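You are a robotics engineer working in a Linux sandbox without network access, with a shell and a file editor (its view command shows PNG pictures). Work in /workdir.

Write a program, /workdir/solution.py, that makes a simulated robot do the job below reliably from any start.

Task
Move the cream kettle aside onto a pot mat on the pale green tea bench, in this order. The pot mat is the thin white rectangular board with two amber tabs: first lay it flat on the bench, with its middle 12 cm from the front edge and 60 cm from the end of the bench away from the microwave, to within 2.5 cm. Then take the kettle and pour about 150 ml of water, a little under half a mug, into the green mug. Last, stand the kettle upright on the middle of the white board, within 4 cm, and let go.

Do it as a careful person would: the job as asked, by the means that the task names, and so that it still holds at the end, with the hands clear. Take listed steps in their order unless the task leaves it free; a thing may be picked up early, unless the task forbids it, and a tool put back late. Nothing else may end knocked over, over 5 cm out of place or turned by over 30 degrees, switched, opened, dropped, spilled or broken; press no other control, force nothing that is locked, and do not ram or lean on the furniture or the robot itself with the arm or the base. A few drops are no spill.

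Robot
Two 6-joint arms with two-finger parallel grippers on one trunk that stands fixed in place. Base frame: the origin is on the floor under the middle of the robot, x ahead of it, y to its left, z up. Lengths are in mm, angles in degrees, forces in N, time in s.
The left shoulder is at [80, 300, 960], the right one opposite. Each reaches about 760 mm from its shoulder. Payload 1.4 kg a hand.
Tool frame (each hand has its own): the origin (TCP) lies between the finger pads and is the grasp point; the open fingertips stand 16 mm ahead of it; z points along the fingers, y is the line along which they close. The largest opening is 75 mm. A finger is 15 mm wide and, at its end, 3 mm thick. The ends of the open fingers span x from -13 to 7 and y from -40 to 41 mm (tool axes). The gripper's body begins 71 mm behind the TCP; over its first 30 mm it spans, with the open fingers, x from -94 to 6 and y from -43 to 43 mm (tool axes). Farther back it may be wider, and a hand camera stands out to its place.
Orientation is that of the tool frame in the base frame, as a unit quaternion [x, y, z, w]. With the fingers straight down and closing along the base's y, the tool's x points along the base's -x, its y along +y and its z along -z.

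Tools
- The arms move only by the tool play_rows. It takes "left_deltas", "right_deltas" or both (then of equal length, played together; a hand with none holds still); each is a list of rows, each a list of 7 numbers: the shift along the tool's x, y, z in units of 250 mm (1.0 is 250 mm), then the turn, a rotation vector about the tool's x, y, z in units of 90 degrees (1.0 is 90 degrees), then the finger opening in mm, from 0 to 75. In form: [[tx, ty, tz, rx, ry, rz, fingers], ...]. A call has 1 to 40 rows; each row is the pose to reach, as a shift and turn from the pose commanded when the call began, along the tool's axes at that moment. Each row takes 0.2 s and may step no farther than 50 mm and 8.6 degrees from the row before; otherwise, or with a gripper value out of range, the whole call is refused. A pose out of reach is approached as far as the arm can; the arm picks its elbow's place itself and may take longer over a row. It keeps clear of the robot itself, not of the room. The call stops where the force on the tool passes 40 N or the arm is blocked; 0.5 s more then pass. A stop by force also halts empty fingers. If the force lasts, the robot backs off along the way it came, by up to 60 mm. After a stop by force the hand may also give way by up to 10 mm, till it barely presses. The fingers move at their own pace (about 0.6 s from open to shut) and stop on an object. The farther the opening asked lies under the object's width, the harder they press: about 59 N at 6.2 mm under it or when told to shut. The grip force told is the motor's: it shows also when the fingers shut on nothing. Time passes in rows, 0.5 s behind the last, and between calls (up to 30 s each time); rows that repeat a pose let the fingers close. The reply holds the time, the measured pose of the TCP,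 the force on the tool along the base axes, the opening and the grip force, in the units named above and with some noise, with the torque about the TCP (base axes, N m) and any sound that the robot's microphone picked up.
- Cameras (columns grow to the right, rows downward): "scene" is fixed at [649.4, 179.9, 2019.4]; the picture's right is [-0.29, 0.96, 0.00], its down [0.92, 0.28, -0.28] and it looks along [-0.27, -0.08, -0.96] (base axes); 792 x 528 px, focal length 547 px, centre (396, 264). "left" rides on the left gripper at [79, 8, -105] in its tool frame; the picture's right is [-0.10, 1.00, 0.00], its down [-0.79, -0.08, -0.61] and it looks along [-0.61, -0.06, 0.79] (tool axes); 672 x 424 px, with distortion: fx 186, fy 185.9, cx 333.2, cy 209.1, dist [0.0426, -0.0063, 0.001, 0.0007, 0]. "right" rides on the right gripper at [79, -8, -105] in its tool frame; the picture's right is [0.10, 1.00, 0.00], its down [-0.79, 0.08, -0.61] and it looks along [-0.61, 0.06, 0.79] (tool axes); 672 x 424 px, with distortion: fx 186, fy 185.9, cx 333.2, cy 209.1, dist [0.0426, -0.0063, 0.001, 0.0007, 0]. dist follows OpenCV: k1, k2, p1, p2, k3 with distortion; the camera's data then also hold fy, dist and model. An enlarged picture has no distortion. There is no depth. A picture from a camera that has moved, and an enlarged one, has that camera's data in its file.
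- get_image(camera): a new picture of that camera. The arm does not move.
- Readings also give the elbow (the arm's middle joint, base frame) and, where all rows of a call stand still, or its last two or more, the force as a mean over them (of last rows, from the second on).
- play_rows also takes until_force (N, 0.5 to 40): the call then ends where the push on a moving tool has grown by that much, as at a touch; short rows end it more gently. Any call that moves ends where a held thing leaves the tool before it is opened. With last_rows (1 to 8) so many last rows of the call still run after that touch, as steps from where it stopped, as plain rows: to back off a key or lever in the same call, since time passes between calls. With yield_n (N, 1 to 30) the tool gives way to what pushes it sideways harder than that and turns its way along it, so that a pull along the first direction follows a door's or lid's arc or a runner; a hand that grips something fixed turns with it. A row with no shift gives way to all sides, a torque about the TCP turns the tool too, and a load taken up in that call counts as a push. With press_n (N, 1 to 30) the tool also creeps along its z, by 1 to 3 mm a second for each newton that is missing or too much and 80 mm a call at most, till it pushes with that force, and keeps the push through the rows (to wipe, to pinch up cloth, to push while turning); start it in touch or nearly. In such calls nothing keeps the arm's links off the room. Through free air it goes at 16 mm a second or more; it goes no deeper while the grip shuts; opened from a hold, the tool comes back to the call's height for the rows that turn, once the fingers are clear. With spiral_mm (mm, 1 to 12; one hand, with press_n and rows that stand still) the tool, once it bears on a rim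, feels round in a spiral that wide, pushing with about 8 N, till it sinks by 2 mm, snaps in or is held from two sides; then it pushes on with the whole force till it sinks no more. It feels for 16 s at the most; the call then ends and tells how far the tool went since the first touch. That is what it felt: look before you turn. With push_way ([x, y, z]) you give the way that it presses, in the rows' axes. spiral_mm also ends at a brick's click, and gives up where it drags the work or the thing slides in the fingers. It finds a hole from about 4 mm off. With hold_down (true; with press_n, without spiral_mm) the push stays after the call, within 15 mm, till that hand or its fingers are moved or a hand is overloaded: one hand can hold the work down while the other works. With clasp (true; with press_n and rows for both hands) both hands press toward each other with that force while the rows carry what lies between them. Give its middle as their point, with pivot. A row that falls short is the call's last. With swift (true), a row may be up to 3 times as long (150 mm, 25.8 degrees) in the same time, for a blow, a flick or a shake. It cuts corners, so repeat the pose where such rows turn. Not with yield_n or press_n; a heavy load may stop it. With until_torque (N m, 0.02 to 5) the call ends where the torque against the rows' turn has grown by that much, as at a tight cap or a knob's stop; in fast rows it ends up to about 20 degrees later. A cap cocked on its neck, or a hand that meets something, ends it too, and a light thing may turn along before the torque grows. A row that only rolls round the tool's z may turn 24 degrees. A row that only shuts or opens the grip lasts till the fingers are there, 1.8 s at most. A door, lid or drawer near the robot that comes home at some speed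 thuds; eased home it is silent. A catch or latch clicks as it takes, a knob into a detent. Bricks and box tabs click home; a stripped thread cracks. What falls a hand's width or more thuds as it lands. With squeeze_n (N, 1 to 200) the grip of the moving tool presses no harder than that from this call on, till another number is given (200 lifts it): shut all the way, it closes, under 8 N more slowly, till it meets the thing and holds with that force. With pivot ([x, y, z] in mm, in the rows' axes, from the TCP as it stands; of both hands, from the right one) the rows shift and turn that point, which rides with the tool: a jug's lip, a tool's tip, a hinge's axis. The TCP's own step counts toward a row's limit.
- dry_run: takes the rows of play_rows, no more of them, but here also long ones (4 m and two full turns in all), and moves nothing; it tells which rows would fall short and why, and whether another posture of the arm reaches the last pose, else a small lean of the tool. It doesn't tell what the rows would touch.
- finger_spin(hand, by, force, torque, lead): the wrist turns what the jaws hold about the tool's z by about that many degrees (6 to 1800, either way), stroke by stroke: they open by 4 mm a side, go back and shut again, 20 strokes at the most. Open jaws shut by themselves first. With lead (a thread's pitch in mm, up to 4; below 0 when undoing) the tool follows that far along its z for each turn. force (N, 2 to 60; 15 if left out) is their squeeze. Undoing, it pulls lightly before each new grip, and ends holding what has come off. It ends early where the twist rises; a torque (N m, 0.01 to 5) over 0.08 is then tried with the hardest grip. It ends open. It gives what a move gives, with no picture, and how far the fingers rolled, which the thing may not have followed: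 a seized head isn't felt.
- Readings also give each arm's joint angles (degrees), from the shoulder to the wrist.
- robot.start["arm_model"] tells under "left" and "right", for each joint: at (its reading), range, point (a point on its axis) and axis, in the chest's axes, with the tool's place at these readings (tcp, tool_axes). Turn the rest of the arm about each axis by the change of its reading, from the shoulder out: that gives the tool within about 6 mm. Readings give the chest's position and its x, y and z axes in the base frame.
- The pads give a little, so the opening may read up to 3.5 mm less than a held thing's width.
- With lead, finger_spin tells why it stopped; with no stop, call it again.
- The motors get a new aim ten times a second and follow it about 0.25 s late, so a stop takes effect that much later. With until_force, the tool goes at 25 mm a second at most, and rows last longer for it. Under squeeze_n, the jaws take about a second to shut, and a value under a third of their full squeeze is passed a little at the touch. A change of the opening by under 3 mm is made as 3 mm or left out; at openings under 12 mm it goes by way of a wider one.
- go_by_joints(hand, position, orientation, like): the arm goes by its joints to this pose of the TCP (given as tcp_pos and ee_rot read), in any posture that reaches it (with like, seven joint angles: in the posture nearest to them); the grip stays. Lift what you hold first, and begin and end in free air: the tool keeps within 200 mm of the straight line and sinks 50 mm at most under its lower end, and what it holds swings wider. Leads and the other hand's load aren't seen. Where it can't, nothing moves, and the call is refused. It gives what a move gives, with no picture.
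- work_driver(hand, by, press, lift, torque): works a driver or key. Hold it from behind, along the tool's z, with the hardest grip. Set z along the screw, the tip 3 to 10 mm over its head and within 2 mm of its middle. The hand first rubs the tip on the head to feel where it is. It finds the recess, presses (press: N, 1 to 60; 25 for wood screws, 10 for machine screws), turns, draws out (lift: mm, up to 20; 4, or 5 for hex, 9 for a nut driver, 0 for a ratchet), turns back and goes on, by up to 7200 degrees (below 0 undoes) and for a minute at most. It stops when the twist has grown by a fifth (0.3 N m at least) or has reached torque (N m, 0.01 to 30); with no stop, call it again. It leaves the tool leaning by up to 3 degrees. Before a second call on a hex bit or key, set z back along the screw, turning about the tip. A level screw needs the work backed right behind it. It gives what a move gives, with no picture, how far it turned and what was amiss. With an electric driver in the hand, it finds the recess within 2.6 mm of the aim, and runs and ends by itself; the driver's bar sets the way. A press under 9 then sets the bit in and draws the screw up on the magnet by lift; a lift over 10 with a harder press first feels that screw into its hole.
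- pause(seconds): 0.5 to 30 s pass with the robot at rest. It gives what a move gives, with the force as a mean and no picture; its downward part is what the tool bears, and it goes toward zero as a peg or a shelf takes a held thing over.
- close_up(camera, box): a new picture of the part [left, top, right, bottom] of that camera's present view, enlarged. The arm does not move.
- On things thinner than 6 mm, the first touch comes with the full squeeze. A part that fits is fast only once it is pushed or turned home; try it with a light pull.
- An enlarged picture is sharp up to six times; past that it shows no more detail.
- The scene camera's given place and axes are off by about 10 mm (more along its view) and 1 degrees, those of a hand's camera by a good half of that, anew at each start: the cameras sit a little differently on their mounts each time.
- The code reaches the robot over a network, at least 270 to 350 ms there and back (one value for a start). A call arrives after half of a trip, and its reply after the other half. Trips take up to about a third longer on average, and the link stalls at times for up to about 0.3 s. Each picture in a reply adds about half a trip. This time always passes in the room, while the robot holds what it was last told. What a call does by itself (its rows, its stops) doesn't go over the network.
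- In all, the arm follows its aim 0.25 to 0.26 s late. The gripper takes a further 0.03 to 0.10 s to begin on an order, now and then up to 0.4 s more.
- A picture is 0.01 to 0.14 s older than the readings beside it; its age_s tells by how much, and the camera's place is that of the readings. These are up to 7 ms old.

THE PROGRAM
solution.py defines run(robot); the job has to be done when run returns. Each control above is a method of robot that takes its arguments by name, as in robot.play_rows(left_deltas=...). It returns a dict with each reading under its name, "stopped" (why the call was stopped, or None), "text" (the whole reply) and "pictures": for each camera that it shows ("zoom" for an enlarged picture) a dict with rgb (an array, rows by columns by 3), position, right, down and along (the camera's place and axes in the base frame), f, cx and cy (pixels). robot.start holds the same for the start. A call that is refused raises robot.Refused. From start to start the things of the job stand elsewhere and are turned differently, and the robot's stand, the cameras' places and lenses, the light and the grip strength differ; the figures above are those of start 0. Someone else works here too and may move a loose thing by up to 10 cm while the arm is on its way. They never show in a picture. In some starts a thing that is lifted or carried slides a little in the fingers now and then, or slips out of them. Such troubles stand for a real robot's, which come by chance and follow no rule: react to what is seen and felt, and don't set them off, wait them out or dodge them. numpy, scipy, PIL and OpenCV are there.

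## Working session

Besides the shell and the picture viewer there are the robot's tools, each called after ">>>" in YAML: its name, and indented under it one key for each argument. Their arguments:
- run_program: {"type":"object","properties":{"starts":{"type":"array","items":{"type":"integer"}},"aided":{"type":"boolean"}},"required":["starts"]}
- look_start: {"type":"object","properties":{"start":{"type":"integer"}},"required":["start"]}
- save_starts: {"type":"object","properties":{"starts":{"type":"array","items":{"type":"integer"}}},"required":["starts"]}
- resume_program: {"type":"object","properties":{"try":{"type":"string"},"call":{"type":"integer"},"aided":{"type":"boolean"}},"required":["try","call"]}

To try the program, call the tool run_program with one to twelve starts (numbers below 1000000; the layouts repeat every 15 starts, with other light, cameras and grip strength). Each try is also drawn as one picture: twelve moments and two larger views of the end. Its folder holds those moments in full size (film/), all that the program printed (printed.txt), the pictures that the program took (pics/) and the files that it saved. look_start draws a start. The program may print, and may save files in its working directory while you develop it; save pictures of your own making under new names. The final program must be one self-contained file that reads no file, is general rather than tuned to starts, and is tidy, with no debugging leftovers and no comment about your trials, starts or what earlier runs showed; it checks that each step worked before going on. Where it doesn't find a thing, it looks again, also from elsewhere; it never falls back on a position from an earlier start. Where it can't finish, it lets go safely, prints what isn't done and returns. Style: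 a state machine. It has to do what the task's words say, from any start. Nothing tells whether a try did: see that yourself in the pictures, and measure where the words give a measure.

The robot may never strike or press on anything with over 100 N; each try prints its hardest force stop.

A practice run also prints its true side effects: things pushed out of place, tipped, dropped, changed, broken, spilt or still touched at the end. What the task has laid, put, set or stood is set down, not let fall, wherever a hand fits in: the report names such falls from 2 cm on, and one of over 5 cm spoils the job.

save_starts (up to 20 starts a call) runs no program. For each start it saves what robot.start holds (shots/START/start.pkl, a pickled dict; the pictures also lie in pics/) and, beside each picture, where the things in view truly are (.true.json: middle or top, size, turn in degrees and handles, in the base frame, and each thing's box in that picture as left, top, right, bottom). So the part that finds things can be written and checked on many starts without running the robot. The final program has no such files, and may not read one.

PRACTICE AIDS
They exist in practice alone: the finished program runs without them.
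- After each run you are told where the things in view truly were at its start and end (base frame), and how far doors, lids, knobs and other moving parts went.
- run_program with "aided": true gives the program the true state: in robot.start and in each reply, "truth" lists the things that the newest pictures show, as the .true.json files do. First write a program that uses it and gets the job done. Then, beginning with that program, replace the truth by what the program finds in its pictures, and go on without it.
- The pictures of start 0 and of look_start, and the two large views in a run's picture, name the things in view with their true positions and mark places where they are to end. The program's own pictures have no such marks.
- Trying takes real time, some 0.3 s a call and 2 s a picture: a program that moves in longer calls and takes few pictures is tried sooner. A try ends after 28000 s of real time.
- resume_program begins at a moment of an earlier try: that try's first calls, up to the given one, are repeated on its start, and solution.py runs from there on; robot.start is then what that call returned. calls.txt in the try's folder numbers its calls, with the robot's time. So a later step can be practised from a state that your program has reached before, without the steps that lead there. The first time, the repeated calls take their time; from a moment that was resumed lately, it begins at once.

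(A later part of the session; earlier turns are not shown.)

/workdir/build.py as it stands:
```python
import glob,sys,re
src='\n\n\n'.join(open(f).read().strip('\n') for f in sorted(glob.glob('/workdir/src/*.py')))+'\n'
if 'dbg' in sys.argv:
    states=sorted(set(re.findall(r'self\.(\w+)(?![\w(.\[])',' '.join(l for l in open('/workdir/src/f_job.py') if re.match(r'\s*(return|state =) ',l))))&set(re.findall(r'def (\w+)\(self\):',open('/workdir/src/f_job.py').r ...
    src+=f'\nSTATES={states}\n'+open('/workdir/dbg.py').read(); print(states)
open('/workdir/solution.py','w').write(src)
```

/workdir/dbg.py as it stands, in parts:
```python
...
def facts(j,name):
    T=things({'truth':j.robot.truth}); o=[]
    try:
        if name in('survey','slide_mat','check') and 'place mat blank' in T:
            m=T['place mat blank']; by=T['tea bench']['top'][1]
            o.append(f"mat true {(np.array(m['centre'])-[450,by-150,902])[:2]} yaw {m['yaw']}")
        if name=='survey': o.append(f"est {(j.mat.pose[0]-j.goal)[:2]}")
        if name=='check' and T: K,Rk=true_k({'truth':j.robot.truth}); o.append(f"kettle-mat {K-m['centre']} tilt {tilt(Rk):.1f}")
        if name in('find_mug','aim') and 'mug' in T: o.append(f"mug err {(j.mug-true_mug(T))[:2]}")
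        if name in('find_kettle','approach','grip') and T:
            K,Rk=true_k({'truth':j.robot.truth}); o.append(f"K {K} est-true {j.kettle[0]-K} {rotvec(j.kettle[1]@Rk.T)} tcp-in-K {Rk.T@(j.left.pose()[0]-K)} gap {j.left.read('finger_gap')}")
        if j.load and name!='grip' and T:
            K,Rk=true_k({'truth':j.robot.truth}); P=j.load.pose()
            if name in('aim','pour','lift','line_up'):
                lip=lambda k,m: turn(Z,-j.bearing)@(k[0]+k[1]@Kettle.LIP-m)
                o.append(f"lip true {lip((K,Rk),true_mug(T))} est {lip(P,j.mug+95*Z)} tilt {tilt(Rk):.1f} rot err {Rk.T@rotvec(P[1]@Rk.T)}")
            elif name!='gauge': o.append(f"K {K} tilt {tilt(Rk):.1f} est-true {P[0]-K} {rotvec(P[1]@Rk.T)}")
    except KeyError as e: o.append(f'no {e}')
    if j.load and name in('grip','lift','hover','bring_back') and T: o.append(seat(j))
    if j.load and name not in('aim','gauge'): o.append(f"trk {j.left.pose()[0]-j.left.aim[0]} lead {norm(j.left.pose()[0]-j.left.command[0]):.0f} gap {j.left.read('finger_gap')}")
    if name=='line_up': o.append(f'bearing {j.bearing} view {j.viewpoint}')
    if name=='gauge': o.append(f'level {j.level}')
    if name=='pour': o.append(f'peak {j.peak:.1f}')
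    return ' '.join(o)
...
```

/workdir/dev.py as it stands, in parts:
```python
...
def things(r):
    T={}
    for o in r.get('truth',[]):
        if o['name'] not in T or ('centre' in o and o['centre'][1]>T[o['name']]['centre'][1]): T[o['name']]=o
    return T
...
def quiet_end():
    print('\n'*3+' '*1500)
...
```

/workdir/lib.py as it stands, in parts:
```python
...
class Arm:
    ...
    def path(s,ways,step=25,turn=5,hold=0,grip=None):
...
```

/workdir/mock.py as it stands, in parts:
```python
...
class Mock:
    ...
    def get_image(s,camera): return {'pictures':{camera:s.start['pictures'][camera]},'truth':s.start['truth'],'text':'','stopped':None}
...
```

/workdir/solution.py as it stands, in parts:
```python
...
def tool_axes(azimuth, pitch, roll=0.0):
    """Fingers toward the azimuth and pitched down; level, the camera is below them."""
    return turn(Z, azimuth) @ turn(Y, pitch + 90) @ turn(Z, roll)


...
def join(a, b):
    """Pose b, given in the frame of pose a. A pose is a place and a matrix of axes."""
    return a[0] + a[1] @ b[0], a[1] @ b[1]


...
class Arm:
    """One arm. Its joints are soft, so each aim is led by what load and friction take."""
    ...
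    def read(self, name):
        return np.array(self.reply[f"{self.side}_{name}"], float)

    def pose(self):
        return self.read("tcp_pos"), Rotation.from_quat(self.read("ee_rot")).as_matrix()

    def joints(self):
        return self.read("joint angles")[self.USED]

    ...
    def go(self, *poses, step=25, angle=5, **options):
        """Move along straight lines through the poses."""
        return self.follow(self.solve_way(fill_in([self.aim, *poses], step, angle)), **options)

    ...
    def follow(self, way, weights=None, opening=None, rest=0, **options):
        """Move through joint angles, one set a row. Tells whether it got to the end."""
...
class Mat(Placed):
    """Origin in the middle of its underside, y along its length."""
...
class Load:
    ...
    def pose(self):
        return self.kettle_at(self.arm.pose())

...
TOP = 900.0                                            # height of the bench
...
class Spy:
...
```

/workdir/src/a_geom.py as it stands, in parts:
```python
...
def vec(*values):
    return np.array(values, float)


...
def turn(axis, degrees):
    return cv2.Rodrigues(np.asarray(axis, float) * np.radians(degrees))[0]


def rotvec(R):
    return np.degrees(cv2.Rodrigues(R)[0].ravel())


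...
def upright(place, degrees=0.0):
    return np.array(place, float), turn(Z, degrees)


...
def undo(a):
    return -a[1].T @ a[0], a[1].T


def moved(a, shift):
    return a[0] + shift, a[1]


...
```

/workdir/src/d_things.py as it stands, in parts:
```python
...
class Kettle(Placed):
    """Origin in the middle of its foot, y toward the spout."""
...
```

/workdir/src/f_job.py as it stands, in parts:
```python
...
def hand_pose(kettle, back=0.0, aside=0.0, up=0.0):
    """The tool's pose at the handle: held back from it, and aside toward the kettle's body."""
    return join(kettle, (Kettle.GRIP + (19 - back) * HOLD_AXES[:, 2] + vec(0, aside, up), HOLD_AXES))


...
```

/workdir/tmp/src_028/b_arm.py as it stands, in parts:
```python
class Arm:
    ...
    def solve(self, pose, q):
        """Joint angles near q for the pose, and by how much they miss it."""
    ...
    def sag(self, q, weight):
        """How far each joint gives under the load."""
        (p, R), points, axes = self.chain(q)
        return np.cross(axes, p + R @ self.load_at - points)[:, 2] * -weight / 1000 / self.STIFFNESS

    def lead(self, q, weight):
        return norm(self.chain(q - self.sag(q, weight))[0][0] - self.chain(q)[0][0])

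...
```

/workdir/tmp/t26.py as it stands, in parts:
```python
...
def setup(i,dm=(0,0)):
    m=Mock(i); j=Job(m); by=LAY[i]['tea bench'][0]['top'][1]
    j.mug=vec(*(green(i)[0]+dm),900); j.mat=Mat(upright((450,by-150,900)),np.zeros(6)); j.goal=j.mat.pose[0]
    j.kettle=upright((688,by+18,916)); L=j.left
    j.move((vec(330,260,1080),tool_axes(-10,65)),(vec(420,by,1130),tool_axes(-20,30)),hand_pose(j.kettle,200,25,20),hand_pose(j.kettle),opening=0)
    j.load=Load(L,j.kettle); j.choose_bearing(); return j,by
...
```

```bash
cd /workdir && cat tmp/t31.py; cat tmp/t26.py; cat mock.py | head -40; python3 - <<'E'
import pickle,numpy as np
s=pickle.load(open('/workdir/shots/11/start.pkl','rb'))
m=s['arm_model']['left']
for k in m: print(k,np.round(m[k],2).tolist())
E
grep -v '^\s*$' runs/029_start3/printed.txt | tail -12 | cut -c1-330;  grep -v '^\s*$' runs/029_start7/printed.txt | tail -12 | cut -c1-330
```

```text
import sys; sys.path.insert(0,'/workdir')
from tmp.t26 import *
from multiprocessing import Pool
def one(a):
    i,dm=a; j,by=setup(i,dm); L=j.left; m=j.robot; out={}; f0=L.follow; tag=['']
    def follow(way,weights=None,**k):
        n0=m.r['time_s']; d=judge(j,way[11:] if tag[0]=='lift' else way*2 if len(way)<2 else way,by) if j.load else None
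        r=f0(way,weights,**k)
        if d: d['n']=(m.r['time_s']-n0-.9)/.2; d['lead']=L.lead(L.q,L.weight); out.setdefault(tag[0],d)
        return r
    L.follow=follow; j.turn_right_arm(AWAY)
    j.eyes.zoom=lambda *a: j.eyes.frames['scene']; j.mat_shift=lambda *a:0
    import dev; dev.find=lambda *a,**k:None
    try:
        for tag[0],f in (('lift',j.lift),('wait',lambda:j.carry_to(j.at_mug(WAITING))),('pour',lambda:(setattr(j,'peak',84),j.pour())),('hover',j.hover),('relift',j.lift),('hover2',j.hover),('down',j.set_down)): f()
        j.kettle=upright((446,by-150,904),-10); tag[0]='far'
        j.move(hand_pose(j.kettle,200,25,20)); q=L.q; j.move(hand_pose(j.kettle)); j.load=Load(L,j.kettle); tag[0]='lift'; out['lift0']=out.pop('lift'); j.lift()
    except Trouble as e: print(i,dm,tag,e)
    return out
if __name__=='__main__':
    for dm in ((0,0),):
        R=Pool(2).map(one,[(i,dm) for i in range(15)]); print(dm)
        for k in R[0]: print('  ',k,fmt(worst([r[k] for r in R if k in r])))
import sys; sys.path.insert(0,'/workdir')
from dev import *
from mock import Mock
from tmp.lay import LAY,green
from exp1 import kdist
np.set_printoptions(precision=0)
def boxd(P,lo,hi): return np.linalg.norm(np.maximum(np.maximum(vec(*lo)-P,P-vec(*hi)),0),axis=-1)
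SURF=np.vstack([ring(r,h,0,count=24)[0] for r,h in((78,0),(74,60),(68,120),(58,198))]+[np.c_[np.zeros(8),Kettle.HANDLE-[10,0]],[Kettle.LIP,vec(0,15,225),vec(-110,-62,20)]])
TOAST={100:[(545,-238),(518,-300)],150:[(518,-300),(545,-270)],200:[(518,-300),(545,-270)],250:[(545,-270)]}
def judge(j,way,by):
    L=j.left; ks=[j.load.kettle_at(L.chain(q)[0]) for q in way]; rim=j.mug+np.vstack([ring(39,95,0)[0],ring(75,85,0)[0]])
    S=np.array([k[0]+SURF@k[1].T for k in ks]); B=np.array([L.balls(q) for q in way])
    mug=min(kdist(rim,*k).min() for k in ks); hand=cdist(B.reshape(-1,3),rim).min()-50
    mw=min(boxd(S,(440,by+270,900),(900,900,1175)).min(),boxd(B,(440,by+270,900),(900,900,1175)).min()-50)
    to=min(min(boxd(S,(fx+30,by+cy-52,900),(900,by+cy+52,1060)).min()-30,boxd(S,(fx-28,by+cy-20,1010),(900,by+cy+20,1045)).min()) for fx,cy in TOAST[by])
    door=boxd(B,(-55,by+360,0),(-5,2000,2000)).min()-50
    own=min(kdist(b[:7],*k).min() for b,k in zip(B,ks))-45
    return dict(n=len(way),mug=mug,hand=hand,mw=mw,toast=to,door=door,own=own,low=S[...,2].min(),tilt=max(tilt(k[1]) for k in ks),roll=max(abs(np.degrees(np.arcsin(k[1][2,0]))) for k in ks),j3=min(q[2] for q in way),dq=np.abs(np.diff(way,axis=0)).max(),step=max(norm(a[0]+a[1]@Kettle.MIDDLE-b[0]-b[1]@Kettle.MIDDLE) for a,b in zip(ks,ks[1:])),lead=max(L.lead(q,13.5) for q in way))
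def setup(i,dm=(0,0)):
    m=Mock(i); j=Job(m); by=LAY[i]['tea bench'][0]['top'][1]
    j.mug=vec(*(green(i)[0]+dm),900); j.mat=Mat(upright((450,by-150,900)),np.zeros(6)); j.goal=j.mat.pose[0]
    j.kettle=upright((688,by+18,916)); L=j.left
    j.move((vec(330,260,1080),tool_axes(-10,65)),(vec(420,by,1130),tool_axes(-20,30)),hand_pose(j.kettle,200,25,20),hand_pose(j.kettle),opening=0)
    j.load=Load(L,j.kettle); j.choose_bearing(); return j,by
def fmt(d): return ' '.join(f'{k} {v:.0f}' for k,v in d.items())
def arch(j,a,b,rise,n):
    L=j.left; qa=L.solve(j.load.tool_for(a),L.q)[0]; qb=L.solve(j.load.tool_for(b),L.q)[0]
    return [moved(j.load.kettle_at(L.chain(qa+(qb-qa)*s)[0]),np.multiply(rise,np.sin(np.pi*s))) for s in np.arange(1,n+1)/n]

def lift(j,by,rise):
    L=j.left; start=j.load.pose()
    sw=lambda d,a:(start[0]+d,turn(Z,a)@start[1])
    way=fill_in([start,sw(40*Z,-4)],5,5); way+=fill_in([way[-1],sw(68*Z,-10),sw(vec(-10,2,95),-16)],15,5)
    way+=arch(j,way[-1],j.at_mug(ARRIVING),rise,24)
    w=L.solve_way([j.load.tool_for(p) for p in way]); d=judge(j,w[8:],by); j.carry(way); return d
def back(j,by,rise):
    L=j.left
    j.carry_to(j.at_mug(WAITING))
    way=fill_in([j.load.aim(),j.at_mug(ARRIVING)],16,3); way+=arch(j,way[-1],j.hover_pose(),rise,28)
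    w=L.solve_way([j.load.tool_for(p) for p in way]); return judge(j,w,by)
def worst(ds): return {k:(max if k in('n','tilt','roll','dq','step','lead') else min)(d[k] for d in ds) for k in ds[0]}
if __name__=='__main__':
  for rise in ((0,0,50),(-20,0,60),(-40,0,70),(-60,0,70),(-40,-20,70),(-40,0,90)):
    A,B=[],[]
    for i in range(15):
        j,by=setup(i); A.append(lift(j,by,rise)); B.append(back(j,by,rise))
    print(rise,'lift',fmt(worst(A))); print(rise,'back',fmt(worst(B)))
import sys,pickle,json,glob,runpy,copy,numpy as np
from scipy.spatial.transform import Rotation as Rot
class Mock:
    class Refused(Exception): pass
    def __init__(s,i):
        s.start=pickle.load(open(f'/workdir/shots/{i}/start.pkl','rb'))
        T=[o for f in sorted(glob.glob(f'/workdir/shots/{i}/pics/*.true.json')) for o in json.load(open(f))['things']]
        s.start['truth']=T; s.r={k:v for k,v in s.start.items() if k!='pictures'}; s.n=0
    def play_rows(s,left_deltas=None,right_deltas=None,**k):
        a=sys._getframe(1).f_locals['self']; rows=np.array(left_deltas or right_deltas); assert len(rows)<=40
        d=np.diff(np.r_[np.zeros((1,7)),rows],axis=0); assert np.linalg.norm(d[:,:3],axis=1).max()<=.2001
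        r=s.r=dict(s.r); r['time_s']=round(r['time_s']+.2*len(rows)+.9,1); r['text']=''; r['stopped']=None
        lead=a.lead(a.q,a.weight)
        if lead>100: print('!! LEAD at call end',round(lead))
        r[a.side+'_tcp_pos']=list(a.aim[0]); r[a.side+'_ee_rot']=list(Rot.from_matrix(a.aim[1]).as_quat()); r[a.side+'_joint angles']=list(np.insert(a.q,2,0))
        r[a.side+'_finger_gap']=max(a.opening,22.8) if a.side=='left' else a.opening
        return r
    def pause(s,seconds): return s.r
    def get_image(s,camera): return {'pictures':{camera:s.start['pictures'][camera]},'truth':s.start['truth'],'text':'','stopped':None}
    def close_up(s,camera,box): return {'pictures':{'zoom':s.start['pictures'][camera]},'truth':s.start['truth'],'text':'','stopped':None}
if __name__=='__main__':
    import io,contextlib
    for i in map(int,sys.argv[2:]):
        m=Mock(i); b=io.StringIO()
        try:
            with contextlib.redirect_stdout(b): runpy.run_path(sys.argv[1])['run'](m)
        finally: print(i,'mock time',m.r['time_s'],[l for l in b.getvalue().split('\n') if l.startswith('!!')])
at [-0.31, 4.88, 0.0, 87.57, 87.55, 89.62, -0.21]
range [[-148.0, 173.0], [-88.0, 118.0], [0.0, 0.0], [2.0, 175.0], [-88.0, 88.0], [2.0, 178.0], [-118.0, 118.0]]
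point [[60.0, 300.0, -40.9], [80.0, 300.1, 0.0], [80.0, 300.1, 0.0], [102.4, 300.2, 263.0], [349.8, 301.5, 312.5], [389.3, 301.8, 238.5], [349.8, 301.3, 203.2]]
axis [[0.0, 0.0, -1.0], [-0.01, 1.0, 0.0], [0.0, 0.0, 0.0], [-0.01, 1.0, 0.0], [-0.01, 1.0, 0.0], [1.0, 0.01, 0.0], [-0.0, 0.01, 1.0]]
76 184.3 [aim] mug err [ 1.1 -6.7] lip true [-63.2 -24.4  69. ] est [-63.3 -22.4  68.1] tilt 50.8 rot err [ 0.1  0.6 -0.2] Mug@s75:0.63/64 Mug@r76:0.58/82 Kettle@s75:0.76/142 Kettle@r76:0.66/76
77 184.3 [gauge] level 34.5 Mug@r77:0.67/82 W 34.5:0.105 seen 4.0
78 194.5 [pour] lip true [-62.7 -25.5  71. ] est [-62.4 -23.1  70.4] tilt 50.2 rot err [ 0.3  0.3 -0.3] trk [-1.7 -1.3  6.1] lead 48 gap 19.8 peak 82.1
80 194.5 [aim] mug err [ 1.8 -6. ] lip true [-62.  -25.4  71.2] est [-62.4 -23.3  70.4] tilt 50.1 rot err [ 0.3  0.2 -0.2] Mug@s79:0.63/67 Mug@r80:0.58/82 Kettle@s79:0.77/141 Kettle@r80:0.66/77
81 194.5 [gauge] level 45.0 Mug@r81:0.67/82 W 45.0:0.133 seen 4.0
83 205.8 [bring_back] K [ 248.5  168.1 1000.7] tilt 50.5 est-true [ 4.  -3.  -0.8] [ 0.4 -0.5 -0.5] trk [-1.7 -1.3  6.1] lead 48 gap 19.8 Mat@s83:0.83/122 Mat@s83:0.83/122
85 214.5 [hover] K [404.2 -58.5 934.7] tilt 7.8 est-true [ 4.4 -0.6 19.7] [ 0.1 -1.1 -0.9] trk [ -2.5   7.3 -10. ] lead 60 gap 20.2 Kettle@s85:0.78/180 Mat@s85:0.64/50 Mat@s85:0.64/50
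88 224.9 [set_down] 
Step 'set_down' failed: the left arm does not reach [ 336. -152. 1034.].
88 224.9 [give_up] 
Not done: stand the kettle on the mat.
END 224.9 level 45.0 peak 82.1 todo ['stand the kettle on the mat'] {'survey': 3, 'slide_mat': 2, 'aim': 9, 'gauge': 8, 'pour': 7}
78 183.3 [aim] mug err [10.7 -7.5] lip true [-61.4 -28.1  85.6] est [-62.4 -24.2  86.6] tilt 49.2 rot err [0.1 0.9 0.2] Mug@s77:0.72/84 Mug@r78:0.63/82 Kettle@s77:0.68/107 Kettle@r78:0.72/91
79 183.3 [gauge] level 48.0 Mug@r79:0.70/82 W 48.0:0.127 seen 4.0
82 196.5 [bring_back] K [ 211.2  188.4 1010.7] tilt 49.2 est-true [13.2 -2.1  2.5] [ 0.2 -0.   0. ] trk [-5.6  0.2 19.7] lead 73 gap 19.2 Mat@s82:0.84/122 Mat@s82:0.84/122
84 205.4 [hover] K [414.   55.9 953.1] tilt 5.3 est-true [10.9 -4.7 15.9] [-0.2  0.3 -0.9] trk [ 0.  -6.7 -5.4] lead 54 gap 19.5 Kettle@s84:0.69/102 Mat@s84:0.73/61 Mat@s84:0.73/61
84 205.4 [set_down] K [414.   55.9 953.1] tilt 5.3 est-true [10.9 -4.7 15.9] [-0.2  0.3 -0.9] trk [ 0.  -6.7 -5.4] lead 54 gap 19.5
Step 'set_down' failed: the left arm does not reach [ 455.  -62. 1032.].
86 215.0 [hover] K [405.1  67.6 947.3] tilt 6.5 est-true [10.3 -5.6 17.3] [-0.1  0.5 -0.7] trk [ 1.  -4.2 -6.1] lead 45 gap 19.5 Kettle@s86:0.69/99 Mat@s86:0.74/64 Mat@s86:0.74/64
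86 215.0 [set_down] K [405.1  67.6 947.3] tilt 6.5 est-true [10.3 -5.6 17.3] [-0.1  0.5 -0.7] trk [ 1.  -4.2 -6.1] lead 45 gap 19.5
86 215.0 [give_up] K [405.1  67.6 947.3] tilt 6.5 est-true [10.3 -5.6 17.3] [-0.1  0.5 -0.7] trk [ 1.  -4.2 -6.1] lead 45 gap 19.5
Step 'give_up' failed: the left arm does not reach [ 457.  -60. 1030.].
Not done: stand the kettle on the mat.
END 215.0 level 48.0 peak 82.6 todo ['stand the kettle on the mat'] {'survey': 2, 'aim': 11, 'gauge': 9, 'pour': 8}Traceback (most recent call last):
  File "<stdin>", line 4, in <module>
    return _wrapfunc(a, 'round', decimals=decimals, out=out)
    return _wrapit(obj, method, *args, **kwds)
    result = getattr(arr, method)(*args, **kwds)
numpy._core._exceptions._UFuncOutputCastingError: Cannot cast ufunc 'multiply' output from dtype('float64') to dtype('bool') with casting rule 'same_kind'
```

```bash
cd /workdir && cat > tmp/t32.py <<'E'
import sys; sys.path.insert(0,'/workdir')
from tmp.t26 import *
for i in (11,0,1):
    j,by=setup(i); L=j.left; print('by',by,'grip q',L.q)
    for psi in (0,-10,-20,-30,-40,-50,-60):
        K=upright((446,by-150,904),psi); o=[]
        for back in (0,70,130,200):
            q,miss=L.solve(hand_pose(K,back,0,0 if back<100 else 30),vec(50,20,100,-40,60,0))
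            o.append(f'{q} {miss:.0f}')
        P=hand_pose(K); q,_=L.solve(P,vec(50,20,100,-40,60,0)); L.load_at=undo(P)[0]+P[1].T@(K[0]+Kettle.HEAVY)
        print(psi,*o,'lead',round(L.lead(q,12)),'sag',L.sag(q,12))
E
python3 tmp/t32.py
```

```text
by 100.0 grip q [ 31.  56.  52. -17. 117.   5.]
0 [ 62.  45.  76. -27. 148.   7.] 0 [ 69.  37.  88. -31. 155.   8.] 0 [ 76.  30.  91. -25. 162.  10.] 0 [ 85.  26.  95. -19. 170.  16.] 0 lead 67 sag [ 0.  4.  2.  3. -1.  8.]
-10 [ 63.  38.  88. -33. 139.   6.] 0 [ 70.  29. 102. -37. 146.   7.] 0 [ 76.  20. 107. -33. 152.   8.] 0 [ 86.  14. 114. -31. 161.  10.] 0 lead 76 sag [ 0.  4.  3.  5. -1.  8.]
-20 [ 62.  31.  99. -38. 128.   6.] 0 [ 69.  21. 114. -42. 135.   6.] 0 [ 75.  10. 120. -37. 141.   7.] 0 [ 85.   1. 129. -36. 151.   8.] 0 lead 88 sag [ 0.  4.  3.  7. -1.  8.]
-30 [ 61.  26. 108. -42. 117.   5.] 0 [ 66.  14. 124. -46. 122.   5.] 0 [ 72.  -0. 132. -39. 128.   6.] 0 [ 82. -12. 142. -36. 138.   6.] 0 lead 101 sag [ 0.  4.  3. 10. -0.  8.]
-40 [ 59.  20. 116. -44. 105.   5.] 0 [ 63.   7. 133. -48. 109.   5.] 0 [ 67. -10. 140. -38. 113.   5.] 0 [ 74. -27. 151. -32. 120.   5.] 0 lead 115 sag [ 0.  4.  3. 12. -0.  8.]
-50 [ 56.  16. 123. -46.  92.   4.] 0 [ 57.   1. 139. -48.  93.   4.] 0 [ 58. -17. 146. -37.  94.   4.] 0 [ 59. -39. 156. -25.  95.   4.] 0 lead 127 sag [ 0.  4.  4. 14. -0.  8.]
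-60 [ 52.  12. 127. -47.  78.   4.] 0 [ 49.  -2. 143. -48.  75.   3.] 0 [ 46. -22. 149. -35.  72.   3.] 0 [ 38. -43. 157. -22.  64.   3.] 0 lead 134 sag [ 0.  4.  4. 16. -0.  8.]
by 200.0 grip q [ 22.  44.  75. -27. 108.   5.]
0 [ 56.  27. 106. -39. 142.   7.] 0 [ 64.  19. 116. -41. 150.   8.] 0 [ 72.  11. 119. -34. 158.   9.] 0 [ 83.   6. 122. -27. 169.  14.] 0 lead 61 sag [ 0.  3.  2.  4. -1.  8.]
-10 [ 56.  21. 115. -43. 132.   6.] 0 [ 64.  11. 127. -45. 140.   6.] 0 [ 72.   0. 131. -37. 148.   7.] 0 [ 84.  -7. 136. -33. 160.   9.] 0 lead 72 sag [ 0.  3.  3.  6. -1.  8.]
-20 [ 55.  15. 123. -46. 121.   5.] 0 [ 62.   4. 136. -47. 128.   6.] 0 [ 70. -11. 141. -37. 136.   6.] 0 [ 83. -23. 148. -31. 149.   7.] 0 lead 85 sag [ 0.  3.  3.  9. -0.  8.]
-30 [ 53.  10. 130. -48. 109.   5.] 0 [ 58.  -4. 144. -48. 114.   5.] 0 [ 64. -23. 149. -34. 120.   5.] 0 [ 77. -41. 156. -22. 133.   6.] 0 lead 100 sag [ 0.  4.  3. 11. -0.  8.]
-40 [ 50.   4. 136. -49.  96.   4.] 0 [ 52. -12. 151. -47.  98.   4.] 0 [ 54. -34. 155. -28. 100.   4.] 0 [ 60. -59. 160.  -9. 106.   5.] 0 lead 114 sag [ 0.  4.  3. 14. -0.  8.]
-50 [ 45.   0. 141. -49.  81.   4.] 0 [ 43. -17. 154. -45.  79.   4.] 0 [ 39. -41. 157. -24.  75.   3.] 0 [ 29. -66. 160.  -2.  65.   3.] 0 lead 124 sag [ 0.  4.  4. 16. -0.  8.]
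-60 [ 40.  -3. 144. -49.  66.   3.] 0 [ 32. -19. 155. -44.  58.   3.] 0 [ 22. -39. 156. -24.  48.   2.] 0 [  0. -55. 159.  -9.  26.  -0.] 0 lead 126 sag [ 0.  4.  4. 17. -0.  8.]
by 250.0 grip q [ 17.  40.  82. -30. 103.   4.]
0 [ 52.  19. 117. -43. 138.   6.] 0 [ 61.  11. 127. -45. 147.   7.] 0 [ 70.   1. 130. -36. 156.   8.] 0 [ 82.  -5. 133. -29. 168.  13.] 0 lead 61 sag [ 0.  3.  2.  5. -1.  8.]
-10 [ 52.  13. 125. -46. 128.   6.] 0 [ 60.   3. 137. -47. 136.   6.] 0 [ 69. -11. 141. -37. 145.   7.] 0 [ 83. -20. 146. -31. 159.   9.] 0 lead 73 sag [ 0.  3.  3.  7. -1.  8.]
-20 [ 50.   8. 133. -48. 116.   5.] 0 [ 57.  -6. 146. -47. 123.   5.] 0 [ 65. -23. 149. -33. 131.   6.] 0 [ 81. -38. 155. -23. 147.   7.] 0 lead 88 sag [ 0.  3.  3. 10. -0.  8.]
-30 [ 48.   2. 139. -49. 104.   4.] 0 [ 52. -15. 152. -46. 108.   5.] 0 [ 57. -37. 155. -27. 113.   5.] 0 [ 71. -59. 160.  -8. 127.   5.] 0 lead 103 sag [ 0.  3.  3. 12. -0.  8.]
-40 [ 43.  -3. 144. -49.  89.   4.] 0 [ 43. -22. 157. -43.  89.   4.] 0 [ 43. -47. 159. -19.  89.   4.] 0 [ 42. -74. 160.   6.  88.   4.] 0 lead 116 sag [ 0.  3.  4. 15. -0.  8.]
-50 [ 38.  -7. 148. -48.  74.   3.] 0 [ 32. -27. 159. -40.  68.   3.] 0 [ 23. -50. 159. -16.  59.   3.] 0 [ -1. -70. 160.   4.  35.   1.] 0 lead 123 sag [ 0.  4.  4. 16. -0.  8.]
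-60 [ 31. -10. 150. -47.  57.   3.] 0 [ 20. -26. 159. -40.  46.   2.] 0 [  5. -44. 157. -20.  31.   1.] 0 [-21. -50. 153.   9.   5. -18.] 0 lead 120 sag [ 0.  4.  4. 18. -0.  8.]
```

```bash
cd /workdir && cat > tmp/t33.py <<'E'
import sys,pickle; sys.path.insert(0,'/workdir')
from dev import *
for r in ('029_start7','029_start3','029_start5','029_start9'):
    S=pickle.load(open(f'/workdir/runs/{r}/states.pkl','rb')); print(r)
    last=None
    for n,s in S.items():
        if s['name'] in('lift','line_up','bring_back','hover','set_down','check','give_up'):
            a=s['arms'][0]; L=s['load']
            print('  ',n,s['name'],a['q'],'aim',a['aim'][0],'trim',a['trim'],L and (L['offset'],rotvec(L['skew'])))
E
python3 tmp/t33.py
```

```text
Traceback (most recent call last):
  File "/workdir/tmp/t33.py", line 4, in <module>
    S=pickle.load(open(f'/workdir/runs/{r}/states.pkl','rb')); print(r)
                  ~~~~^^^^^^^^^^^^^^^^^^^^^^^^^^^^^^^^^^^^^^
FileNotFoundError: [Errno 2] No such file or directory: '/workdir/runs/029_start7/states.pkl'
```

```bash
cd /workdir && cat > tmp/tail5.py <<'E'
def run(robot):
    L=Arm(robot,'left'); quiet_end(); print(L.joints(),L.pose()[0],L.pose()[1][:,2],L.limits.T); print(robot.start['text'][:900])
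E
python3 build.py dbg >/dev/null && cat tmp/tail5.py >> solution.py; ls runs/029_start7/pics | tail -5; cat runs/029_start7/pics/$(ls runs/029_start7/pics | grep json | grep -v true | tail -1) | head -c 600; tail -8 runs/029_start7/calls.txt; ls runs/029_start7/film
```

```text
101_scene.png
103_zoom.json
103_zoom.png
106_zoom.json
106_zoom.png
{"position": [524.1, -200.7, 2016.0], "right": [0.8981, 0.4399, 0.0], "down": [0.4151, -0.8474, -0.3311], "along": [-0.1456, 0.2973, -0.9436], "f": 1330.3, "cx": 330.0, "cy": 132.0, "age_s": 0.094}79 185.3 s close_up
80 194.5 s play_rows
81 196.5 s play_rows
82 196.9 s get_image
83 205.4 s play_rows
84 205.8 s close_up
85 215.0 s play_rows
86 215.3 s close_up
00_0s.png
01_8s.png
02_34s.png
03_46s.png
04_47s.png
05_75s.png
06_95s.png
07_128s.png
08_149s.png
09_173s.png
10_197s.png
11_216s.png
```

View /workdir/runs/029_start7/film.png

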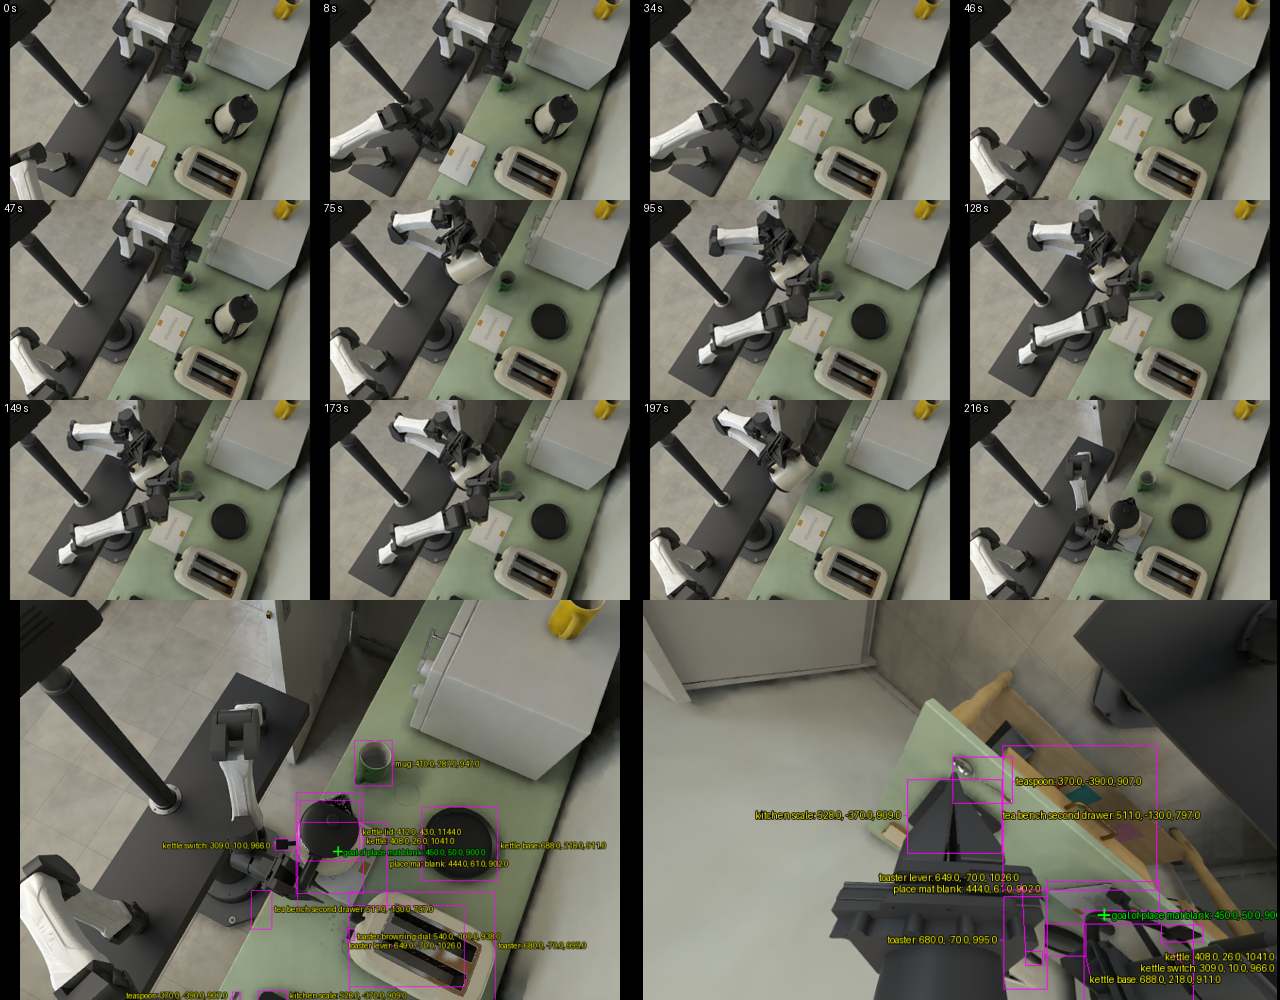

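```bash
cd /workdir && cat > tmp/t32.py <<'E'
import sys; sys.path.insert(0,'/workdir')
from tmp.t26 import *
for i in (11,0):
    j,by=setup(i); L=j.left; print('by',by,'grip q',L.q)
    for psi in (0,-10,-20,-30,-45):
      for pitch in (0,10,20,30):
        K=upright((446,by-150,904),psi); o=[]
        P=hand_pose(K); P=P[0],turn(K[1][:,1],-pitch)@P[1]
        for back in (0,70,130):
            q,miss=L.solve(moved(P,-back*P[1][:,2]+(40*Z if back>100 else 0)),vec(50,20,100,-40,100,0))
            o.append(f'{q} {miss:.0f}')
        q,_=L.solve(P,vec(50,20,100,-40,100,0)); L.load_at=undo(P)[0]+P[1].T@(K[0]+Kettle.HEAVY)
        print(psi,pitch,*o,'lead',round(L.lead(q,12)))
E
python3 tmp/t32.py
```

```text
by 100.0 grip q [ 31.  56.  52. -17. 117.   5.]
0 0 [ 62.  45.  76. -27. 148.   7.] 0 [ 69.  37.  88. -31. 155.   8.] 0 [ 76.  29.  90. -23. 162.  10.] 0 lead 67
0 10 [ 63.  49.  81. -55. 148. -10.] 0 [ 70.  45.  93. -67. 155. -14.] 0 [ 77.  39.  97. -72. 161. -21.] 0 lead 67
0 20 [ 63.  57.  79. -78. 145. -25.] 0 [ 70.  56.  89. -87. 150. -32.] 27 [ 76.  51.  95. -87. 155. -41.] 65 lead 71
0 30 [ 63.  65.  74. -87. 139. -35.] 31 [ 69.  65.  86. -87. 143. -43.] 111 [ 75.  61.  96. -87. 146. -51.] 159 lead 73
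-10 0 [ 63.  38.  88. -33. 139.   6.] 0 [ 70.  29. 102. -37. 146.   7.] 0 [ 76.  19. 106. -30. 152.   8.] 0 lead 76
-10 10 [ 63.  42.  93. -57. 139.  -6.] 0 [ 70.  36. 107. -67. 145.  -8.] 0 [ 77.  28. 114. -69. 152. -12.] 0 lead 76
-10 20 [ 63.  49.  93. -78. 136. -17.] 0 [ 70.  47. 106. -87. 142. -22.] 24 [ 77.  40. 114. -87. 147. -28.] 53 lead 77
-10 30 [ 63.  57.  89. -87. 131. -26.] 38 [ 69.  56. 105. -87. 136. -31.] 123 [ 75.  51. 117. -87. 140. -38.] 170 lead 77
-20 0 [ 62.  31.  99. -38. 128.   6.] 0 [ 69.  21. 114. -42. 135.   6.] 0 [ 75.   9. 119. -35. 141.   7.] 0 lead 88
-20 10 [ 63.  36. 103. -60. 128.  -3.] 0 [ 69.  29. 119. -69. 135.  -5.] 0 [ 76.  18. 127. -68. 141.  -7.] 0 lead 87
-20 20 [ 63.  43. 104. -79. 127. -11.] 0 [ 69.  40. 119. -87. 132. -14.] 29 [ 75.  31. 129. -87. 138. -18.] 50 lead 86
-20 30 [ 63.  51. 102. -87. 123. -18.] 47 [ 68.  49. 120. -87. 128. -22.] 142 [ 74.  43. 135. -87. 132. -27.] 188 lead 84
-30 0 [ 61.  26. 108. -42. 117.   5.] 0 [ 66.  14. 124. -46. 122.   5.] 0 [ 72.  -1. 130. -36. 128.   6.] 0 lead 101
-30 10 [ 62.  30. 113. -62. 117.  -1.] 0 [ 67.  22. 130. -71. 123.  -2.] 0 [ 73.   8. 139. -67. 128.  -3.] 0 lead 100
-30 20 [ 62.  37. 114. -81. 116.  -7.] 0 [ 67.  34. 130. -87. 121.  -9.] 40 [ 72.  23. 142. -87. 126. -11.] 53 lead 97
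-30 30 [ 62.  45. 112. -87. 114. -12.] 61 [ 66.  44. 134. -87. 117. -14.] 168 [ 71.  35. 150. -87. 122. -17.] 215 lead 93
-45 0 [ 58.  18. 119. -45.  99.   4.] 0 [ 60.   4. 136. -48. 101.   4.] 0 [ 62. -15. 142. -35. 103.   4.] 0 lead 121
-45 10 [ 58.  23. 124. -65.  99.   2.] 0 [ 60.  13. 142. -73. 101.   2.] 0 [ 63.  -5. 152. -65. 104.   1.] 0 lead 119
-45 20 [ 58.  31. 126. -84.  99.  -0.] 0 [ 60.  26. 144. -87. 100.  -1.] 63 [ 63.  13. 157. -87. 103.  -2.] 61 lead 114
-45 30 [ 58.  39. 126. -87.  98.  -2.] 88 [ 60.  36. 152. -87.  99.  -3.] 218 [ 62.  26. 170. -87. 101.  -4.] 262 lead 107
by 200.0 grip q [ 22.  44.  75. -27. 108.   5.]
0 0 [ 56.  27. 106. -39. 142.   7.] 0 [ 64.  19. 116. -41. 150.   8.] 0 [ 72.  10. 117. -32. 158.   9.] 0 lead 61
0 10 [ 57.  33. 110. -66. 142.  -7.] 0 [ 65.  29. 121. -76. 150. -11.] 0 [ 73.  21. 126. -78. 158. -17.] 0 lead 60
0 20 [ 57.  41. 110. -87. 139. -20.] 9 [ 65.  40. 121. -87. 146. -26.] 81 [ 73.  35. 128. -87. 152. -35.] 116 lead 61
0 30 [ 57.  49. 110. -87. 134. -29.] 105 [ 64.  49. 127. -87. 139. -36.] 205 [ 71.  45. 138. -87. 144. -45.] 256 lead 59
-10 0 [ 56.  21. 115. -43. 132.   6.] 0 [ 64.  11. 127. -45. 140.   6.] 0 [ 72.  -1. 129. -35. 148.   7.] 0 lead 72
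-10 10 [ 57.  27. 119. -67. 132.  -4.] 0 [ 65.  21. 132. -76. 140.  -6.] 0 [ 73.  10. 139. -74. 148. -10.] 0 lead 71
-10 20 [ 57.  35. 120. -87. 130. -13.] 8 [ 64.  33. 134. -87. 137. -18.] 81 [ 72.  25. 143. -87. 144. -24.] 102 lead 69
-10 30 [ 57.  43. 121. -87. 126. -21.] 111 [ 63.  42. 142. -87. 132. -26.] 221 [ 70.  36. 155. -87. 137. -33.] 267 lead 65
-20 0 [ 55.  15. 123. -46. 121.   5.] 0 [ 62.   4. 136. -47. 128.   6.] 0 [ 70. -12. 140. -34. 136.   6.] 0 lead 85
-20 10 [ 56.  21. 128. -68. 121.  -2.] 0 [ 63.  14. 142. -76. 128.  -3.] 0 [ 71.  -1. 150. -70. 136.  -5.] 0 lead 83
-20 20 [ 56.  30. 129. -87. 120.  -8.] 12 [ 62.  27. 145. -87. 126. -11.] 89 [ 70.  17. 155. -87. 133. -15.] 95 lead 80
-20 30 [ 56.  38. 131. -87. 117. -14.] 123 [ 61.  36. 156. -87. 122. -18.] 248 [ 68.  28. 171. -87. 127. -22.] 287 lead 73
-30 0 [ 53.  10. 130. -48. 109.   5.] 0 [ 58.  -4. 144. -48. 114.   5.] 0 [ 64. -24. 147. -31. 120.   5.] 0 lead 100
-30 10 [ 54.  16. 135. -69. 109.   0.] 0 [ 59.   7. 151. -76. 114.  -0.] 0 [ 65. -14. 159. -64. 121.  -1.] 0 lead 97
-30 20 [ 54.  25. 137. -87. 109.  -4.] 20 [ 58.  22. 155. -87. 113.  -5.] 102 [ 64.   8. 166. -87. 119.  -8.] 90 lead 92
-30 30 [ 53.  33. 141. -87. 107.  -7.] 141 [ 58.  30. 170. -87. 110.  -9.] 281 [ 63.  26. 174. -87. 115. -12.] 275 lead 82
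-45 0 [ 48.   2. 139. -49.  89.   4.] 0 [ 48. -15. 153. -46.  89.   4.] 0 [ 47. -39. 154. -23.  88.   4.] 0 lead 119
-45 10 [ 48.   9. 144. -71.  89.   3.] 0 [ 48.  -3. 160. -76.  89.   3.] 0 [ 47. -31. 167. -54.  88.   4.] 0 lead 116
-45 20 [ 48.  19. 146. -87.  89.   3.] 36 [ 48.  15. 166. -87.  88.   3.] 124 [ 47.  -2. 174. -87.  88.   3.] 68 lead 108
-45 30 [ 48.  28. 153. -87.  89.   2.] 173 [ 48.  29. 174. -87.  88.   3.] 287 [ 47.  27. 174. -87.  88.   3.] 270 lead 91
```

```bash
cd /workdir && grep -v '^\s*$' runs/029_start4/printed.txt | cut -c1-300; cat runs/029_start4/calls.txt; for r in runs/02[6-9]_*; do echo "$r: $(grep -h -o 'mat true \[[^]]*\] yaw [-0-9.]*' $r/printed.txt | uniq | sed 's/mat true//' | tr '\n' ';')"; done
```

```text
3 7.2 [survey] mat true [ -61. -190.] yaw -90.0 est [ -56.9 -190. ] Mat@s2:0.82/120 Mat@r3:0.80/106 Bench@r3:0.58/103
   >> 8 30.6 ['stopped in row 12 (right hand): the arm was blocked (hand on something outside); the commanded pose is now the measured one']
8 30.6 [slide_mat] mat true [ -12. -244.] yaw -92.0 Mat@r5:0.79/110
Step 'slide_mat' failed: the right arm does not reach [399. -75. 920.].
9 33.5 [give_up] 
Not done: pour the water; stand the kettle on the mat; lay the mat.
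END 33.5 level 0.0 peak 0.0 todo ['pour the water', 'stand the kettle on the mat', 'lay the mat'] {}
1 7.2 s play_rows
2 7.6 s get_image
3 8.0 s get_image
4 19.7 s play_rows
5 20.0 s get_image
6 22.7 s play_rows
7 27.5 s play_rows
8 30.6 s play_rows
9 33.5 s play_rows
runs/026_start30: 
runs/026_start31: 
runs/026_start32: 
runs/026_start33: 
runs/026_start34: 
runs/026_start35: 
runs/026_start36: 
runs/026_start37: 
runs/026_start38: 
runs/026_start40: 
runs/026_start42: 
runs/026_start44: 
runs/027_start2:  [ -33. -176.] yaw -90.0; [ -8. -21.] yaw -91.0;
runs/027_start6:  [ -26. -171.] yaw -90.0; [  5. -10.] yaw -91.0; [  4. -10.] yaw -91.0; [ 2. -8.] yaw -91.0; [ 1. -8.] yaw -91.0;
runs/028_start0:  [ -69. -246.] yaw -90.0; [ 7. -6.] yaw -91.0; [ 6. -6.] yaw -91.0;
runs/028_start1:  [  -4. -135.] yaw -90.0; [  6. -10.] yaw -91.0; [ 6. -2.] yaw -91.0;
runs/028_start11:  [ -31. -130.] yaw -90.0; [-6. -7.] yaw -91.0;
runs/028_start13:  [  22. -187.] yaw -90.0; [ 2. -8.] yaw -93.0; [ 2. -8.] yaw -92.0;
runs/028_start2:  [ -33. -176.] yaw -90.0; [  4. -61.] yaw -94.0; [  6. -14.] yaw -94.0; [ 4. -4.] yaw -94.0; [ 5. -4.] yaw -94.0;
runs/028_start3:  [ -14. -145.] yaw -90.0; [-6. -9.] yaw -91.0;
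runs/028_start4:  [ -61. -190.] yaw -90.0; [-11.  -4.] yaw -92.0;
runs/028_start8:  [  59. -142.] yaw -90.0; [ 1. -6.] yaw -92.0; [ 2. -6.] yaw -92.0;
runs/029_start11:  [ -31. -130.] yaw -90.0; [-12. -21.] yaw -90.0; [3. 2.] yaw -90.0;
runs/029_start3:  [ -14. -145.] yaw -90.0; [-14.  55.] yaw -90.0; [-9.  1.] yaw -90.0;
runs/029_start4:  [ -61. -190.] yaw -90.0; [ -12. -244.] yaw -92.0;
runs/029_start5:  [   5. -251.] yaw -90.0; [-1. -8.] yaw -91.0;
runs/029_start7:  [ -64. -179.] yaw -90.0; [-6. 11.] yaw -91.0;
runs/029_start9:  [ -62. -165.] yaw -90.0; [-8.  8.] yaw -90.0;
```

View /workdir/runs/029_start4/film.png

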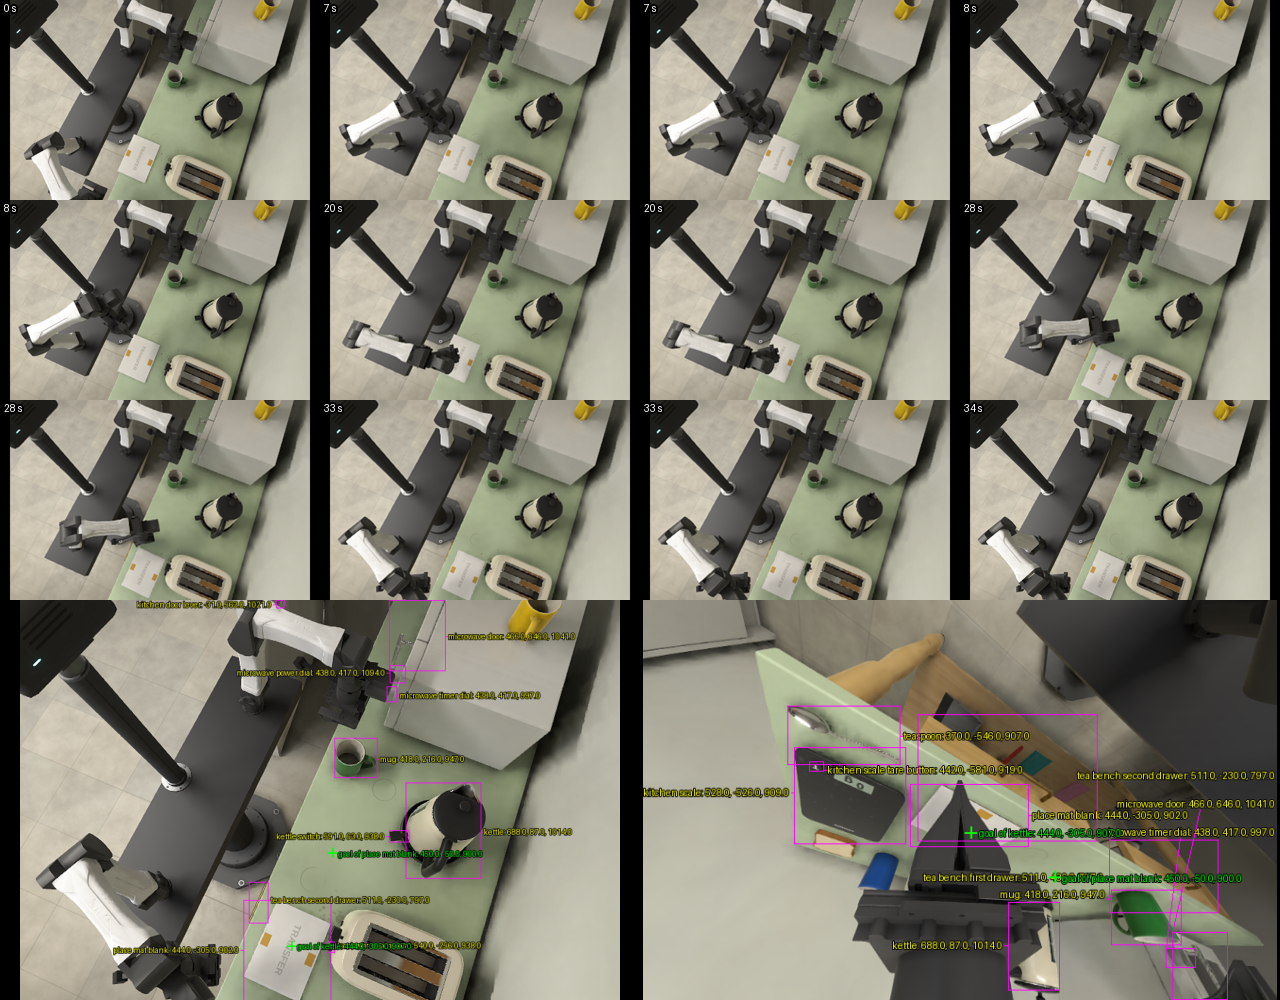

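```bash
cd /workdir && cat > tmp/tail5.py <<'E'
def run(robot):
    robot=Spy(robot); arm=Arm(robot,'right'); arm.opening=0; axes=tool_axes(35,55); arm.load_at=16*Z; o=[]
    def tip(place,height): return vec(*place[:2],TOP+Mat.THICK+height)-axes@arm.load_at,axes
    def log(tag):
        T=things({'truth':robot.truth}); m=T.get('place mat blank',{}); p,R=arm.pose(); o.append(f"{tag} tip {p+16*R[:,2]} mat {m.get('centre')} {m.get('yaw')} F {arm.read('force')} q {arm.joints()}")
    start=arm.pose()[0]+16*arm.pose()[1][:,2]; robot.get_image(camera='scene'); log('begin')
    for h in (45,30,15,0): arm.go(tip(start,h),step=10); log(h)
    arm.follow([arm.q]*3,weights=-8*vec(.3,.7,1)); log('press')
    try:
        for k in range(1,6): arm.go(tip(start+40*k*Y,0),step=14); log(f'y{40*k}')
    except Trouble as e: o.append(str(e))
    quiet_end(); print('\n'.join(o))
E
python3 build.py dbg >/dev/null && cat tmp/tail5.py >> solution.py
```

```text
(no output)
```

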